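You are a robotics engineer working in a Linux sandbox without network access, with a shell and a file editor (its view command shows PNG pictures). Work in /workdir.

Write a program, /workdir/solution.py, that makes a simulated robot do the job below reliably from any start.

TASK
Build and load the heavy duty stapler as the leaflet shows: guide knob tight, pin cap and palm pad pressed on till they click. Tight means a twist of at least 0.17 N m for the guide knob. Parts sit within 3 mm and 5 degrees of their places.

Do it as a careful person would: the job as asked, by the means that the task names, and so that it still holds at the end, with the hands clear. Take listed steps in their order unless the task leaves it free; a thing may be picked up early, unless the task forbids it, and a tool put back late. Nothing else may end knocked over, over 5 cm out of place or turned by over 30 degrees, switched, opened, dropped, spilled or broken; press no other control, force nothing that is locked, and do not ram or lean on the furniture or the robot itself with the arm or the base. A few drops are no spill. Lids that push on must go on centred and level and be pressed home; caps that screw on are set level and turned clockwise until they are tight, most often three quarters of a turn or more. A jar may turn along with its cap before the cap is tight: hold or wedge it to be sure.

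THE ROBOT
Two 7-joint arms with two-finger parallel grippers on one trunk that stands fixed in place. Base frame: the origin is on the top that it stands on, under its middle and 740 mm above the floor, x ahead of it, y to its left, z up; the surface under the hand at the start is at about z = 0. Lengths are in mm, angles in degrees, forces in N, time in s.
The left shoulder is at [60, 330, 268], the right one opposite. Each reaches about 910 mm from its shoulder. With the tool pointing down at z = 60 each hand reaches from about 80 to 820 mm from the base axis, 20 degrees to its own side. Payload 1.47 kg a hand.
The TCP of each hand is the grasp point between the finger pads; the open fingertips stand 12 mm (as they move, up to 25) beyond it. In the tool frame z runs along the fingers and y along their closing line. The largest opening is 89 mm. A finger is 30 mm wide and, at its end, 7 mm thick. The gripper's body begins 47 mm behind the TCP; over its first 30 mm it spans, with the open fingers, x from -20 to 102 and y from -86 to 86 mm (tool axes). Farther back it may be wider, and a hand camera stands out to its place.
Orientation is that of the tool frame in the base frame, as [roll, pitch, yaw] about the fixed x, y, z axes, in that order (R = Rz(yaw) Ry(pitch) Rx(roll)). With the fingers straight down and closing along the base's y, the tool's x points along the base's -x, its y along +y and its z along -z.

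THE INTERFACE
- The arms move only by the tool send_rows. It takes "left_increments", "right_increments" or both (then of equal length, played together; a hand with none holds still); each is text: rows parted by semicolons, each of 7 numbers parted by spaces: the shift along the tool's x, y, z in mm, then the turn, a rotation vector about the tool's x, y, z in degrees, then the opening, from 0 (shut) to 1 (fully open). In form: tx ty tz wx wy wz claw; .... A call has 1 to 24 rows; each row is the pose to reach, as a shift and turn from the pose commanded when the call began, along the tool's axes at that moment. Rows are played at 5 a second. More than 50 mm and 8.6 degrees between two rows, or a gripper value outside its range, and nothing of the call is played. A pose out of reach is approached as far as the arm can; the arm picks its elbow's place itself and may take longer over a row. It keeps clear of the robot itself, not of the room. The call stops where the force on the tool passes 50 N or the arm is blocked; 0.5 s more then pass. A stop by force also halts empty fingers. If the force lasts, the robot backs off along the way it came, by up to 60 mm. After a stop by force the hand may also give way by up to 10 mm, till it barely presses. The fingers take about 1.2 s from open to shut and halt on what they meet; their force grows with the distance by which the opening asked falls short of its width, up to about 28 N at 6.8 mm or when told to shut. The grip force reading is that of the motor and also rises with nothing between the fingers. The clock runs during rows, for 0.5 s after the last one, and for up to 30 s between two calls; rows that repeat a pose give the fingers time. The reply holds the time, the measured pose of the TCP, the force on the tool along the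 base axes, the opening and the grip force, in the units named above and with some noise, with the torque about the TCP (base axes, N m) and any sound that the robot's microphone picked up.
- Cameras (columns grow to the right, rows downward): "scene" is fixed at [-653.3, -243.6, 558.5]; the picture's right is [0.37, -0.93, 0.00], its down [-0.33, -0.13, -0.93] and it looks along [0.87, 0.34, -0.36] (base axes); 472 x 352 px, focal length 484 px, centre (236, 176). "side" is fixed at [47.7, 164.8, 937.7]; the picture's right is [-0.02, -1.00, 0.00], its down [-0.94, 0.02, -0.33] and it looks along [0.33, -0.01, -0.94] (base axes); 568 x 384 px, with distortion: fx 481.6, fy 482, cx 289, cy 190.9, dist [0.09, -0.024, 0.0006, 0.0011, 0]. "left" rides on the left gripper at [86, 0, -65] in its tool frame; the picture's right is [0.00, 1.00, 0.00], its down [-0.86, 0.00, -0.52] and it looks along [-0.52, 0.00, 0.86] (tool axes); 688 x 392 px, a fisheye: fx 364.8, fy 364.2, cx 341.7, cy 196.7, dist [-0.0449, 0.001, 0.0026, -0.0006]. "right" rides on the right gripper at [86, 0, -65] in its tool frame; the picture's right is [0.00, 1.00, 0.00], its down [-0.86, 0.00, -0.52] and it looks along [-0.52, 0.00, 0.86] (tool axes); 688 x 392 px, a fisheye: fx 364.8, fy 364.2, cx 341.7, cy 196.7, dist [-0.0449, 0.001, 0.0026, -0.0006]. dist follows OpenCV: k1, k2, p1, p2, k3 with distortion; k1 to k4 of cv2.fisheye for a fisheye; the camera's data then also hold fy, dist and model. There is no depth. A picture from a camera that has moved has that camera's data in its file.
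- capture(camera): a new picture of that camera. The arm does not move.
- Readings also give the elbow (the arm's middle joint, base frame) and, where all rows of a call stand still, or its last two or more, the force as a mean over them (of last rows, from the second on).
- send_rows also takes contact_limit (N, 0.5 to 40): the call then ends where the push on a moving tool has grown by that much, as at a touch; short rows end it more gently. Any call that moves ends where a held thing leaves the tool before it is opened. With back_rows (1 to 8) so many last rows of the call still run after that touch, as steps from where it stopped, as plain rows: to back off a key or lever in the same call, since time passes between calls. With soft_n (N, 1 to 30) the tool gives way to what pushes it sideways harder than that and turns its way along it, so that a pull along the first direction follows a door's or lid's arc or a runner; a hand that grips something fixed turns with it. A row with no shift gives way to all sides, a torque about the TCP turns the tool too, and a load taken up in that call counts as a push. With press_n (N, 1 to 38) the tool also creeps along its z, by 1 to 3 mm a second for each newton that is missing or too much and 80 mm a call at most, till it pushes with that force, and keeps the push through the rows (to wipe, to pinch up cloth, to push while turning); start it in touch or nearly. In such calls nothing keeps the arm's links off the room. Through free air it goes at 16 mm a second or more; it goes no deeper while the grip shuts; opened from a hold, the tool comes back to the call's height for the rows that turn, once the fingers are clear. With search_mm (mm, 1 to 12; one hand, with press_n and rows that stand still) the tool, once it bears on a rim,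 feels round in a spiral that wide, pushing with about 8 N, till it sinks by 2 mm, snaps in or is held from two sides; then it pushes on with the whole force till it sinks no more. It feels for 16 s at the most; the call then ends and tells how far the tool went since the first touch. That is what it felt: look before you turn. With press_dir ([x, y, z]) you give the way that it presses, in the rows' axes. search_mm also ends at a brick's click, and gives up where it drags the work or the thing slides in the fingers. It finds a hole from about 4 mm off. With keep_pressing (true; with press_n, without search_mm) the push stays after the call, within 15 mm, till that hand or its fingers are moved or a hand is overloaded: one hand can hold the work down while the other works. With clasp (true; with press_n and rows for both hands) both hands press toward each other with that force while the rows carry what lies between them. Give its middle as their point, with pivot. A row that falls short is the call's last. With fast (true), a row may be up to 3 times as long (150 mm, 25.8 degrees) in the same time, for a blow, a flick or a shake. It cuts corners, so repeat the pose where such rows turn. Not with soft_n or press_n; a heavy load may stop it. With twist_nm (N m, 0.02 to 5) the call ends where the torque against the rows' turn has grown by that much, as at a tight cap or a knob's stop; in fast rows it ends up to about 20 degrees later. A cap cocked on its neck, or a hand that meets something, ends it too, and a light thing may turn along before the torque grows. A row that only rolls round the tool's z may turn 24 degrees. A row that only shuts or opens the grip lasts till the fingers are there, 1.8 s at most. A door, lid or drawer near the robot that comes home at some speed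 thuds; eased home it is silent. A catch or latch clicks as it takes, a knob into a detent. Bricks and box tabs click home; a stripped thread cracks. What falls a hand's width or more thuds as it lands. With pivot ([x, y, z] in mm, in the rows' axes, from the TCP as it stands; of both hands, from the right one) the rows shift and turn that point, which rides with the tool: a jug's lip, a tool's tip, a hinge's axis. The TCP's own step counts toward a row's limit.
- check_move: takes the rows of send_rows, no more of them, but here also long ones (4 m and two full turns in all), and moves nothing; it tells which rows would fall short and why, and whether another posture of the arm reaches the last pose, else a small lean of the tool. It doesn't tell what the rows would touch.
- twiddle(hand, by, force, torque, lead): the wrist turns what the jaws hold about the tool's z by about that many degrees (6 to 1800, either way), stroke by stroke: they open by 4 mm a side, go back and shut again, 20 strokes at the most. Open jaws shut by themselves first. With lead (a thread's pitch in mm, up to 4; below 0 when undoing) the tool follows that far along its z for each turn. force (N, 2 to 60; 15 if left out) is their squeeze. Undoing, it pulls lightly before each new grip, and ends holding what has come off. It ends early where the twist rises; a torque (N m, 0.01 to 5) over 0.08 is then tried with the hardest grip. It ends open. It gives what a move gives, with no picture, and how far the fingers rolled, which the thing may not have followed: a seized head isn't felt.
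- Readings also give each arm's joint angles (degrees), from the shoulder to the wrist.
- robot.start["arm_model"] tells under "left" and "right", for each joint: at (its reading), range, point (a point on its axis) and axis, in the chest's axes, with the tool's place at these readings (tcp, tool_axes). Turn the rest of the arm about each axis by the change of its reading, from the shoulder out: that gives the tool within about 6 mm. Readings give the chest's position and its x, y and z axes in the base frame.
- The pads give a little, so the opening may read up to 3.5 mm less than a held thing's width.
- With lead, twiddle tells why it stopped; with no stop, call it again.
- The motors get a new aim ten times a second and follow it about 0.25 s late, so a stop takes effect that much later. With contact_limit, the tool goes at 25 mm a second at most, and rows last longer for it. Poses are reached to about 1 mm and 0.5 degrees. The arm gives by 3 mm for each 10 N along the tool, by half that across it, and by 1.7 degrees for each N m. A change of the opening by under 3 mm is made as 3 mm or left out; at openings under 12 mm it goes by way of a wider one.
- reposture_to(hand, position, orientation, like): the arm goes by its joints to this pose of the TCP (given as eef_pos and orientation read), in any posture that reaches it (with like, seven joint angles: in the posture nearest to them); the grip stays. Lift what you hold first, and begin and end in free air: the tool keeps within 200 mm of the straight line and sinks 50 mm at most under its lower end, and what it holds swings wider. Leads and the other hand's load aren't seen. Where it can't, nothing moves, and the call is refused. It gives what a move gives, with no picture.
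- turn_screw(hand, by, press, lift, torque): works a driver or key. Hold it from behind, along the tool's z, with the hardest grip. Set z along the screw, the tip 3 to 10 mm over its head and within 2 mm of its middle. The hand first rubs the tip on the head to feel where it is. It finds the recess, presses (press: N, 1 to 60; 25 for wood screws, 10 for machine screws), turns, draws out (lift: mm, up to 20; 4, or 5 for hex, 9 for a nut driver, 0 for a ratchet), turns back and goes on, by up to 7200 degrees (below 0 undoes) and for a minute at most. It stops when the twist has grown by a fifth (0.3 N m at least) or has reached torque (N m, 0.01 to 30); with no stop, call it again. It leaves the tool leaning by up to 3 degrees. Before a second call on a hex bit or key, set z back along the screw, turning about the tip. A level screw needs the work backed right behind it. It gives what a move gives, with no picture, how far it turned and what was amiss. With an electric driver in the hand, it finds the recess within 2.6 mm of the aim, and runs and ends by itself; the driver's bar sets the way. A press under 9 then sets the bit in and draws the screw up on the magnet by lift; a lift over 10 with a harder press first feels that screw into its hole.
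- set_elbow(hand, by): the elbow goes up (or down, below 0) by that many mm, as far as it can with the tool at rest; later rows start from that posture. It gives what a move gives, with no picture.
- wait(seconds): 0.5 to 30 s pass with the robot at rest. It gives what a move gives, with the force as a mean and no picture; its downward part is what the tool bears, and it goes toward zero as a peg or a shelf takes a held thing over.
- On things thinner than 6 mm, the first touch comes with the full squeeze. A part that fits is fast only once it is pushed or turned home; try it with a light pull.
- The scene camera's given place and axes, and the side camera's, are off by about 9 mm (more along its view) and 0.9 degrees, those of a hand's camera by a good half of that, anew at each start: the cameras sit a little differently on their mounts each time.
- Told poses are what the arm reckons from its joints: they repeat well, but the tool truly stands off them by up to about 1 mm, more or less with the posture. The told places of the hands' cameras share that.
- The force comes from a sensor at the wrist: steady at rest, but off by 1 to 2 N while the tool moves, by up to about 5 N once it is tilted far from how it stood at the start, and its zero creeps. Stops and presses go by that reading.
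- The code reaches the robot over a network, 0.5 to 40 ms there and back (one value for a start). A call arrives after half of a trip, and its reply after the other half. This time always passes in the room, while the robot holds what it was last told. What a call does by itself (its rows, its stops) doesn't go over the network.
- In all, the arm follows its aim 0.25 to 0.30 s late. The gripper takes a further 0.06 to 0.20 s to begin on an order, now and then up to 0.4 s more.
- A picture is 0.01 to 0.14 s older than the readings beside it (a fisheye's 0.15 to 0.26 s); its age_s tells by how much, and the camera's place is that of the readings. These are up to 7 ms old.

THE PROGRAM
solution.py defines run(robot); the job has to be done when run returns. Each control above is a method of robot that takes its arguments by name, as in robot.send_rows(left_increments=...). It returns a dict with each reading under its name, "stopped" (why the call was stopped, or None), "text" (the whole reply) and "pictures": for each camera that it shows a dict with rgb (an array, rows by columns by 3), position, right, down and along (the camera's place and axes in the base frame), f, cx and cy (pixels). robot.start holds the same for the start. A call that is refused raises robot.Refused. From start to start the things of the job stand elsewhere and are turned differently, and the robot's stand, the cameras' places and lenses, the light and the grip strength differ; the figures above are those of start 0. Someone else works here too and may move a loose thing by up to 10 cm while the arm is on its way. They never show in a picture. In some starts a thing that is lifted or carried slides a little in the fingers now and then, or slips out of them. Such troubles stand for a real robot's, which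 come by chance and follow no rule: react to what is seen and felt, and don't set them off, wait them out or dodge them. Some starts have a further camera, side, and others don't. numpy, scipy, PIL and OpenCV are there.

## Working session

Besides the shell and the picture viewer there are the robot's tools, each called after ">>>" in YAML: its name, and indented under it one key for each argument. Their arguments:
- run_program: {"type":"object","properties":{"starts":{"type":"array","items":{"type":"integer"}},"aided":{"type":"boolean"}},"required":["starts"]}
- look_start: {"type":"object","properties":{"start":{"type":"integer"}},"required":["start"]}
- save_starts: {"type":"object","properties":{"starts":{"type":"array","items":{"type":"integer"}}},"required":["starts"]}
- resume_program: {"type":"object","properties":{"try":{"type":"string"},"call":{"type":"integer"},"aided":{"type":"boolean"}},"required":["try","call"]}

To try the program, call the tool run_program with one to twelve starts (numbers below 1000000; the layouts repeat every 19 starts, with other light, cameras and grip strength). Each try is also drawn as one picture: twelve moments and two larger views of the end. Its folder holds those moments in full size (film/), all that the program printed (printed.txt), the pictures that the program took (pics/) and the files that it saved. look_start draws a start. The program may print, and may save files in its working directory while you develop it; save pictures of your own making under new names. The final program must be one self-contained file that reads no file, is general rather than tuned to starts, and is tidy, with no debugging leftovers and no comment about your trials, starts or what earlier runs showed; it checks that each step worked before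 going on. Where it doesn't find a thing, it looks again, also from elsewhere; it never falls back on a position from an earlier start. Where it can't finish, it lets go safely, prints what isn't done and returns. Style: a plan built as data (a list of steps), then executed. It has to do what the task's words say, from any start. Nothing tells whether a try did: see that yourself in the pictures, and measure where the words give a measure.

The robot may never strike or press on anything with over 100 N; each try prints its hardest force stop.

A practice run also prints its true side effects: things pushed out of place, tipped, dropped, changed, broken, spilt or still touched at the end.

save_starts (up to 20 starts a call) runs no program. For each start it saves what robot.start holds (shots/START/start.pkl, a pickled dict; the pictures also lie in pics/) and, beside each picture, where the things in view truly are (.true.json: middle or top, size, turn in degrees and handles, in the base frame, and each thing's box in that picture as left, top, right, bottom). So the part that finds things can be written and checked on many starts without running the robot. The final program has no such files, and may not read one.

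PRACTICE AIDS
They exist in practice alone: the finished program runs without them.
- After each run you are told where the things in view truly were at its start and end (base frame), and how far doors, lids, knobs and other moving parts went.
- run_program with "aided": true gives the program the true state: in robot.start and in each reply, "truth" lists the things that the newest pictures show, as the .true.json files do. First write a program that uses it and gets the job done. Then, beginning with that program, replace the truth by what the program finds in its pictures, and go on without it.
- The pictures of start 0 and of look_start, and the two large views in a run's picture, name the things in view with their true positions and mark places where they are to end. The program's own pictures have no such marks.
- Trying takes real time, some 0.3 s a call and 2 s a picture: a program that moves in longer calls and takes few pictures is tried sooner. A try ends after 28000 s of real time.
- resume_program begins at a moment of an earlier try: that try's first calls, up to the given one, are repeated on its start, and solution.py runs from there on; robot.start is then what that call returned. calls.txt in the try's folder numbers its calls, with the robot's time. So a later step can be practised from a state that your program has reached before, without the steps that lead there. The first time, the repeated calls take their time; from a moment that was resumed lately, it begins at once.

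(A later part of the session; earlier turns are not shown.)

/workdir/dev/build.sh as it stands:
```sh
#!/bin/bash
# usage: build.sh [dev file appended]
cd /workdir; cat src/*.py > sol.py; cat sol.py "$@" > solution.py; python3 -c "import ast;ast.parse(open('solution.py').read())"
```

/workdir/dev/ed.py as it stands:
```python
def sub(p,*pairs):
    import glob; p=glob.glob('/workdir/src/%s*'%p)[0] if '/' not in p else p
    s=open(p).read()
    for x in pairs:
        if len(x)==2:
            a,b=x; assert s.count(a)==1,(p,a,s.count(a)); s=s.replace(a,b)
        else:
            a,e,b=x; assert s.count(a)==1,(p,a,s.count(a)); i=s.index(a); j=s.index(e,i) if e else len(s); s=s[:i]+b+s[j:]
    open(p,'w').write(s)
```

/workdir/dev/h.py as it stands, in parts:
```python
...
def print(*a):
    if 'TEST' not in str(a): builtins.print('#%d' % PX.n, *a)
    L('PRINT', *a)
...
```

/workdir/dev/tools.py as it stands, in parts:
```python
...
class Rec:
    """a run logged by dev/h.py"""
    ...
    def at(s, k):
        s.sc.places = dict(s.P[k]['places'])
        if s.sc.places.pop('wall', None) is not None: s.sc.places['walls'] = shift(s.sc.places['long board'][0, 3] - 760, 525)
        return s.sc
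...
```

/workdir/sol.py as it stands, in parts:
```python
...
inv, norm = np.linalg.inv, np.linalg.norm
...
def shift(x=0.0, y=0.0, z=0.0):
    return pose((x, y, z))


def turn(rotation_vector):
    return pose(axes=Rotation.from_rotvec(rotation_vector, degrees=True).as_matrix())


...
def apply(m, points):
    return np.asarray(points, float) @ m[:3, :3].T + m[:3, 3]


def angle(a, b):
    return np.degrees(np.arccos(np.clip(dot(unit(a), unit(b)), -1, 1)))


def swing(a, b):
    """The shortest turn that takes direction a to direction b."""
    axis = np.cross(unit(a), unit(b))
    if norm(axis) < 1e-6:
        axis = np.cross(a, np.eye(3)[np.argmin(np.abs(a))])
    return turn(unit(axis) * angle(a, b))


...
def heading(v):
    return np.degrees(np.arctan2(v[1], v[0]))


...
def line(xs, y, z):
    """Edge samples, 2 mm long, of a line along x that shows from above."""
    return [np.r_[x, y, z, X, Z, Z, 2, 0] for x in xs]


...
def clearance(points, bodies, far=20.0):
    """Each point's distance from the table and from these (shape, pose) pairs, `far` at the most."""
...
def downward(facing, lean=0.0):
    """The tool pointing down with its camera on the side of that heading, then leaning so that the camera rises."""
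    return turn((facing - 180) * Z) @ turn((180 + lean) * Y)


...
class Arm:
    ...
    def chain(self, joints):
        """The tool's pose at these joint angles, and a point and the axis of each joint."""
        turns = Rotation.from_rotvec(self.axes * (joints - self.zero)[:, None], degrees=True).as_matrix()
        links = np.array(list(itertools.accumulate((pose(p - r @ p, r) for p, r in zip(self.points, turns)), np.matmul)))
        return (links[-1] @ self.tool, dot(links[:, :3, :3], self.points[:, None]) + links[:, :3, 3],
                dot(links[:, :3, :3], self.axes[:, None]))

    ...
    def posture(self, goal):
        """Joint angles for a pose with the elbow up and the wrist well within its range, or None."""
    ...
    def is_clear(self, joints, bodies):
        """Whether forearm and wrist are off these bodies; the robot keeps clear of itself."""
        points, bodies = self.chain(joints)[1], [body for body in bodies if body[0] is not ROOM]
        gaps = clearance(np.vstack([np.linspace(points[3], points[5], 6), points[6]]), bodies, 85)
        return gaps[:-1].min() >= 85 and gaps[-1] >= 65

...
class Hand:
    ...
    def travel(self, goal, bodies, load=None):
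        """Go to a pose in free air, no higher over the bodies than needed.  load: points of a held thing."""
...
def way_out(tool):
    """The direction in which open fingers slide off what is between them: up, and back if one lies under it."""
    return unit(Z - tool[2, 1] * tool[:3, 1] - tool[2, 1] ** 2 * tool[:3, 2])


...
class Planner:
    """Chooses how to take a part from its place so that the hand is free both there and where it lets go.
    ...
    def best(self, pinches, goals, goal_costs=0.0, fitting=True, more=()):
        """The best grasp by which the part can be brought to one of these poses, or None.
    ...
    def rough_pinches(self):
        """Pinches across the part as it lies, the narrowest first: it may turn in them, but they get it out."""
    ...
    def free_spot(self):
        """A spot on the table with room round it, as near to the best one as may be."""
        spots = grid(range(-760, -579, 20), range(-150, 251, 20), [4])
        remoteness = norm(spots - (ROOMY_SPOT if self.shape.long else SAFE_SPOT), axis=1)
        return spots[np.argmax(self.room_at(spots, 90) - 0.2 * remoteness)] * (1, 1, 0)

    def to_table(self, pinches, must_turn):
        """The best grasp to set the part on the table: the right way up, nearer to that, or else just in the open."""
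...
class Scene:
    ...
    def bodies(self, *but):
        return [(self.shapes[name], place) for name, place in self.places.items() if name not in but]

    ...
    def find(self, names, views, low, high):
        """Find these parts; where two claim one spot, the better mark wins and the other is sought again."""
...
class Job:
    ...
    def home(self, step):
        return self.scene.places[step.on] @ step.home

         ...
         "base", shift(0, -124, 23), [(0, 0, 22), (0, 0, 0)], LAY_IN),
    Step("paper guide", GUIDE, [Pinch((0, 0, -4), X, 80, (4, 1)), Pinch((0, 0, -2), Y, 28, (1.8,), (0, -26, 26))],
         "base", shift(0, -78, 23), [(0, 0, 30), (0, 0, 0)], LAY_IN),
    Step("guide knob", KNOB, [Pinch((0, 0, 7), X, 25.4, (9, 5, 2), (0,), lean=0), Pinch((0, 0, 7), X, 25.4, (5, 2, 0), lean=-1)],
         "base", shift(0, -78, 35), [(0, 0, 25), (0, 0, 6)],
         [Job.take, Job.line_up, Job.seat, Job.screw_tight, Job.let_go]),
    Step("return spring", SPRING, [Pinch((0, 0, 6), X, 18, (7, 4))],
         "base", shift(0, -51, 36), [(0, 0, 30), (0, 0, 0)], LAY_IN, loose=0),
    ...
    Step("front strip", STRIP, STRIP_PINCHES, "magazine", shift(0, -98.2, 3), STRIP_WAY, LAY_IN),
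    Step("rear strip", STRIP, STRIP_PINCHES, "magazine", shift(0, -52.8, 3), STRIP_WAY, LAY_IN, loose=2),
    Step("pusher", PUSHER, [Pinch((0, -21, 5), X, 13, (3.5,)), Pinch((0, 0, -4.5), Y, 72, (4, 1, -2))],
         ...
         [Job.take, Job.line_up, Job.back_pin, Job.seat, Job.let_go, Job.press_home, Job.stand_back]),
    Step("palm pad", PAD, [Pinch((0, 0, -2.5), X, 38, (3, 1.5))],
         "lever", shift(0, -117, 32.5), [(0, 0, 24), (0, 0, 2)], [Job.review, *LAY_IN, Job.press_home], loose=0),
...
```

```bash
cd /workdir/dev && python3 - <<'E'
from ed import sub
sub('30',('''        """Go to a pose in free air, no higher over the bodies than needed.  load: points of a held thing."""
''','''        """Go to a pose in free air, no higher over the bodies than needed.  load: points of a held thing.

        The tool swings as the joints take it or, if there is no room for that, keeps to a straight line.
        """
'''),('''        for height in range(0, 420, 20):
''','''        for straight, height in itertools.product((False, True), range(0, 420, 20)):
'''),('''            by_joints = load is None and sweep > 25
''','''            by_joints = load is None and sweep > 25 and not straight
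'''),('''            path = [self.arm.chain(joints)[0] for joints in postures]
            if (clearance(np.vstack([apply(p, points) for p in path]) - sag * Z, bodies, 8).min() < 8
                    or not all(self.arm.is_clear(joints, bodies) for joints in postures[2:-2])):
''','''            path = np.array([self.arm.chain(joints)[0] for joints in postures])
            if straight:
                path[:, :3, 3] = np.linspace(start[:3, 3], end[:3, 3], len(path))
                postures = list(map(self.arm.solve, path, postures))
            if (clearance(np.vstack([apply(p, points) for p in path]) - sag * Z, bodies, 8).min() < 8
                    or not all(self.arm.is_clear(joints, bodies) for joints in postures[2:-2])):
'''),('''        """Whether forearm and wrist are off these bodies; the robot keeps clear of itself."""
''','''        """Whether there is such a posture, with forearm and wrist off these bodies; the robot keeps clear of itself."""
        if joints is None:
            return False
'''),('''        joints = self.posture(goal)
        return joints is not None and self.is_clear(joints, bodies)
''','''        return self.is_clear(self.posture(goal), bodies)
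'''))
E
cd ..; bash dev/build.sh; cat > dev/g6.py <<'E'
from tools import *
import sol
def ori(T): return 'f%d l%d' % (heading(T[:3, 0]) % 360, round(angle(T[:3, 2], -Z)*np.sign(T[2, 0] + 1e-3)))
r=Rec('043_3131')
class H(Hand):
    pose=joints=width=None
    def __init__(s,arm): s.arm=arm
    def move(s,*g,**k): s.pose=g[-1]; s.joints=s.arm.posture(g[-1]); s.top=max(x[2,3] for x in g)
    def reposture(s,g,j): s.pose,s.joints=g,j; s.top=g[2,3]
    def call(s,*a,**k): pass
h=H(r.hand.arm)
def case(n,xy,up,yaw):
    sol.SAFE_SPOT=(*xy,0)
    st=STEP[n]; sc=r.at(r.find(n,'locate')[0]); lie=turn(yaw*Z)@swing(up,Z)
    xy=Planner(r.hand.arm,st.shape,lie,sc.bodies(n),[]).free_spot()[:2]
    P=sc.places[n]=shift(*xy,-apply(lie,st.shape.corners)[:,2].min())@lie
    pl=Planner(r.hand.arm,st.shape,P,sc.bodies(n),[]); k='F'
    g=pl.best(st.pinches,sc.places[st.on]@pose(st.way[-1])@st.home@pl.twins)
    if not g: k='T'; g=pl.to_table(st.pinches,False)
    if not g: k='R'; g=pl.to_table(pl.rough_pinches(),False)
    if not g: return 'none'
    h.move(shift(*xy,0)@shift(0,50,90)@downward(180)); h.width=g.opening; T=P@g.tool; s=''
    try:
        h.travel(pose(35*way_out(T))@T,sc.bodies()); s+=' %d'%h.top
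        h.move(shift(z=20)@T); h.width=g.width
        h.travel((shift(z=20)@g.goal if k!='F' else pose(apply(sc.places[st.on],st.home[:3,3]+st.way[0]),g.goal[:3,:3]))@g.tool,sc.bodies(n),apply(inv(g.tool),st.shape.skin[::5])); s+=' %d'%h.top
        h.move(shift(z=20)@h.pose); h.travel(shift(*xy,0)@shift(0,-50,90)@downward(180),sc.bodies()); s+=' %d'%h.top
    except NoWay: s+=' NOWAY'
    return '|%s%d t%d%s'%(k,g.cost,angle(g.goal[:3,:3]@st.shape.ups[0],Z),s)
C=[(n,u,a) for n,us in (('guide knob',(-Z,(0,.93,.36))),('paper guide',(Y,)),('anvil',(-Z,)),('palm pad',(-Z,)),('pusher',(X,)),('rear strip',(X,)),('pin cap',(-Z,Y)),('return spring',(Y,))) for u in us for a in (0,130,250)]
for n,u,a in C[int(sys.argv[1])::2]:
    print('%s %d %d'%(n[-6:],angle(u,Z),a),*[case(n,xy,u,a) for xy in eval(sys.argv[2])],flush=True)
E
cd dev; export OMP_NUM_THREADS=1 OPENBLAS_NUM_THREADS=1; A='((-640,-110),(-680,-50),(-735,60))'; (python3 g6.py 0 $A > /tmp/a0 2>&1 & python3 g6.py 1 $A > /tmp/a1 2>&1; wait); cat /tmp/a0 /tmp/a1 | sort | sed 's/  */ /g'
```

```text
 guide 90 0 |T100 t12 60 100 90 |T100 t12 60 100 90 |T73 t0 56 100 90
 guide 90 130 |T103 t12 60 90 90 |T106 t0 56 80 90 |T70 t0 56 120 90
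 guide 90 250 |T107 t12 58 80 90 |T101 t0 56 100 90 |T111 t12 56 80 90
 strip 90 0 |T112 t0 65 80 90 |T112 t0 65 82 90 |T111 t0 65 85 90
 strip 90 130 |T119 t0 65 83 90 |T119 t0 65 83 90 |T119 t0 65 84 90
 strip 90 250 |T115 t0 62 81 90 |T116 t0 65 80 90 |T90 t0 62 80 90
anvil 179 0 |T191 t101 64 80 90 |T180 t89 62 80 90 |T176 t89 62 NOWAY
anvil 179 130 |T205 t89 64 81 90 |T193 t101 64 66 90 |T177 t89 62 NOWAY
anvil 179 250 |T201 t89 64 80 90 |T201 t89 64 80 90 |T231 t101 63 100 90
e knob 179 0 |T363 t92 63 80 90 |T275 t80 62 80 90 |T275 t80 62 142 90
e knob 179 130 |T364 t92 63 80 90 |T276 t80 62 80 90 |T275 t80 62 140 90
e knob 179 250 |T364 t92 63 80 90 |T276 t80 62 80 90 |T275 t80 62 140 90
e knob 68 0 |T34 t0 66 80 90 |T34 t0 66 80 90 |T35 t0 66 100 90
e knob 68 130 |T37 t0 66 66 90 |T37 t0 66 65 90 |T38 t0 66 60 90
e knob 68 250 |T33 t0 66 78 90 |T33 t0 66 81 90 |T39 t0 67 80 90
in cap 179 0 |T191 t89 64 80 90 |T167 t89 62 80 90 |T167 t89 62 81 90
in cap 179 130 |T191 t89 64 80 90 |T168 t89 62 80 90 |T166 t89 62 87 90
in cap 179 250 |T191 t89 64 80 90 |T168 t89 62 80 90 |T166 t89 62 87 90
in cap 90 0 |F12 t89 64 113 90 |F12 t89 64 113 90 |F12 t89 64 113 90
in cap 90 130 |F9 t89 64 113 90 |F9 t89 64 113 90 |F9 t89 64 113 90
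in cap 90 250 |F3 t89 64 113 90 |F3 t89 64 113 90 |F3 t89 90 113 90
lm pad 179 0 |T111 t89 64 80 90 |T111 t89 64 80 90 |T111 t89 64 84 90
lm pad 179 130 |T111 t89 64 80 90 |T111 t89 64 80 90 |T111 t89 64 101 90
lm pad 179 250 |T111 t89 64 80 90 |T111 t89 64 80 90 |T111 t89 64 101 90
pusher 90 0 |T188 t11 61 80 90 |T167 t11 90 100 90 |T162 t11 90 80 90
pusher 90 130 |T184 t11 59 91 90 |T176 t11 58 120 90 |T171 t11 58 100 90
pusher 90 250 |T164 t11 61 80 90 |T164 t11 61 80 90 |T138 t11 59 100 90
spring 90 0 |F58 t0 64 100 90 |F58 t0 64 100 90 |F58 t0 64 100 90
spring 90 130 |T65 t179 65 61 90 |F60 t0 64 120 90 |F60 t0 64 120 90
spring 90 250 |T61 t0 65 80 90 |T61 t0 65 80 90 |T113 t12 65 80 90
```

```bash
cd /workdir && du -sh runs && df -h . && ls && ls src dev && wc -l src/*.py
```

```text
2.7G	runs
Filesystem      Size  Used Avail Use% Mounted on
/dev/vda        252G  4.5G   77G   6% /
dev
pics
runs
shots
sol.py
solution.py
src
start0
dev:
ba.py
build.sh
c.sh
c1.py
c2.py
c3.py
c4.py
c5.py
c6.py
c7.py
cal7.pkl
cal_005_left.pkl
cal_006_left.pkl
cal_006_right.pkl
calls.sh
colour.py
drop.py
e1.py
e2.py
e3.py
e4.py
e5.py
e6.py
e7.py
e8.py
e8s.py
e9.py
e9s.py
ed.py
g1.py
g2.py
g3.py
g4.py
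g5.py
g6.py
go.sh
h.py
lay.py
lay.txt
ld0.py
ld1.py
lib0.py
load.pkl
log.sh
m1.py
p2.sh
par.sh
pf1.py
pf2.py
pl.sh
py
sp1.py
src_029
src_030pre
src_031
src_032
src_043
stat.py
t1.py
t2.py
t3.py
t4.py
tools.py
vis.py
x0.py
x1.py
x10.py
x2.py
x3.py
x4.py
x5.py
x6.py
x7.py
x8.py
x9.py

src:
10_math.py
20_shapes.py
30_hand.py
40_view.py
45_find.py
50_grasp.py
60_scene.py
70_job.py
90_plan.py
   98 src/10_math.py
  277 src/20_shapes.py
  217 src/30_hand.py
  260 src/40_view.py
  213 src/45_find.py
  144 src/50_grasp.py
  182 src/60_scene.py
  408 src/70_job.py
   51 src/90_plan.py
 1850 total
```

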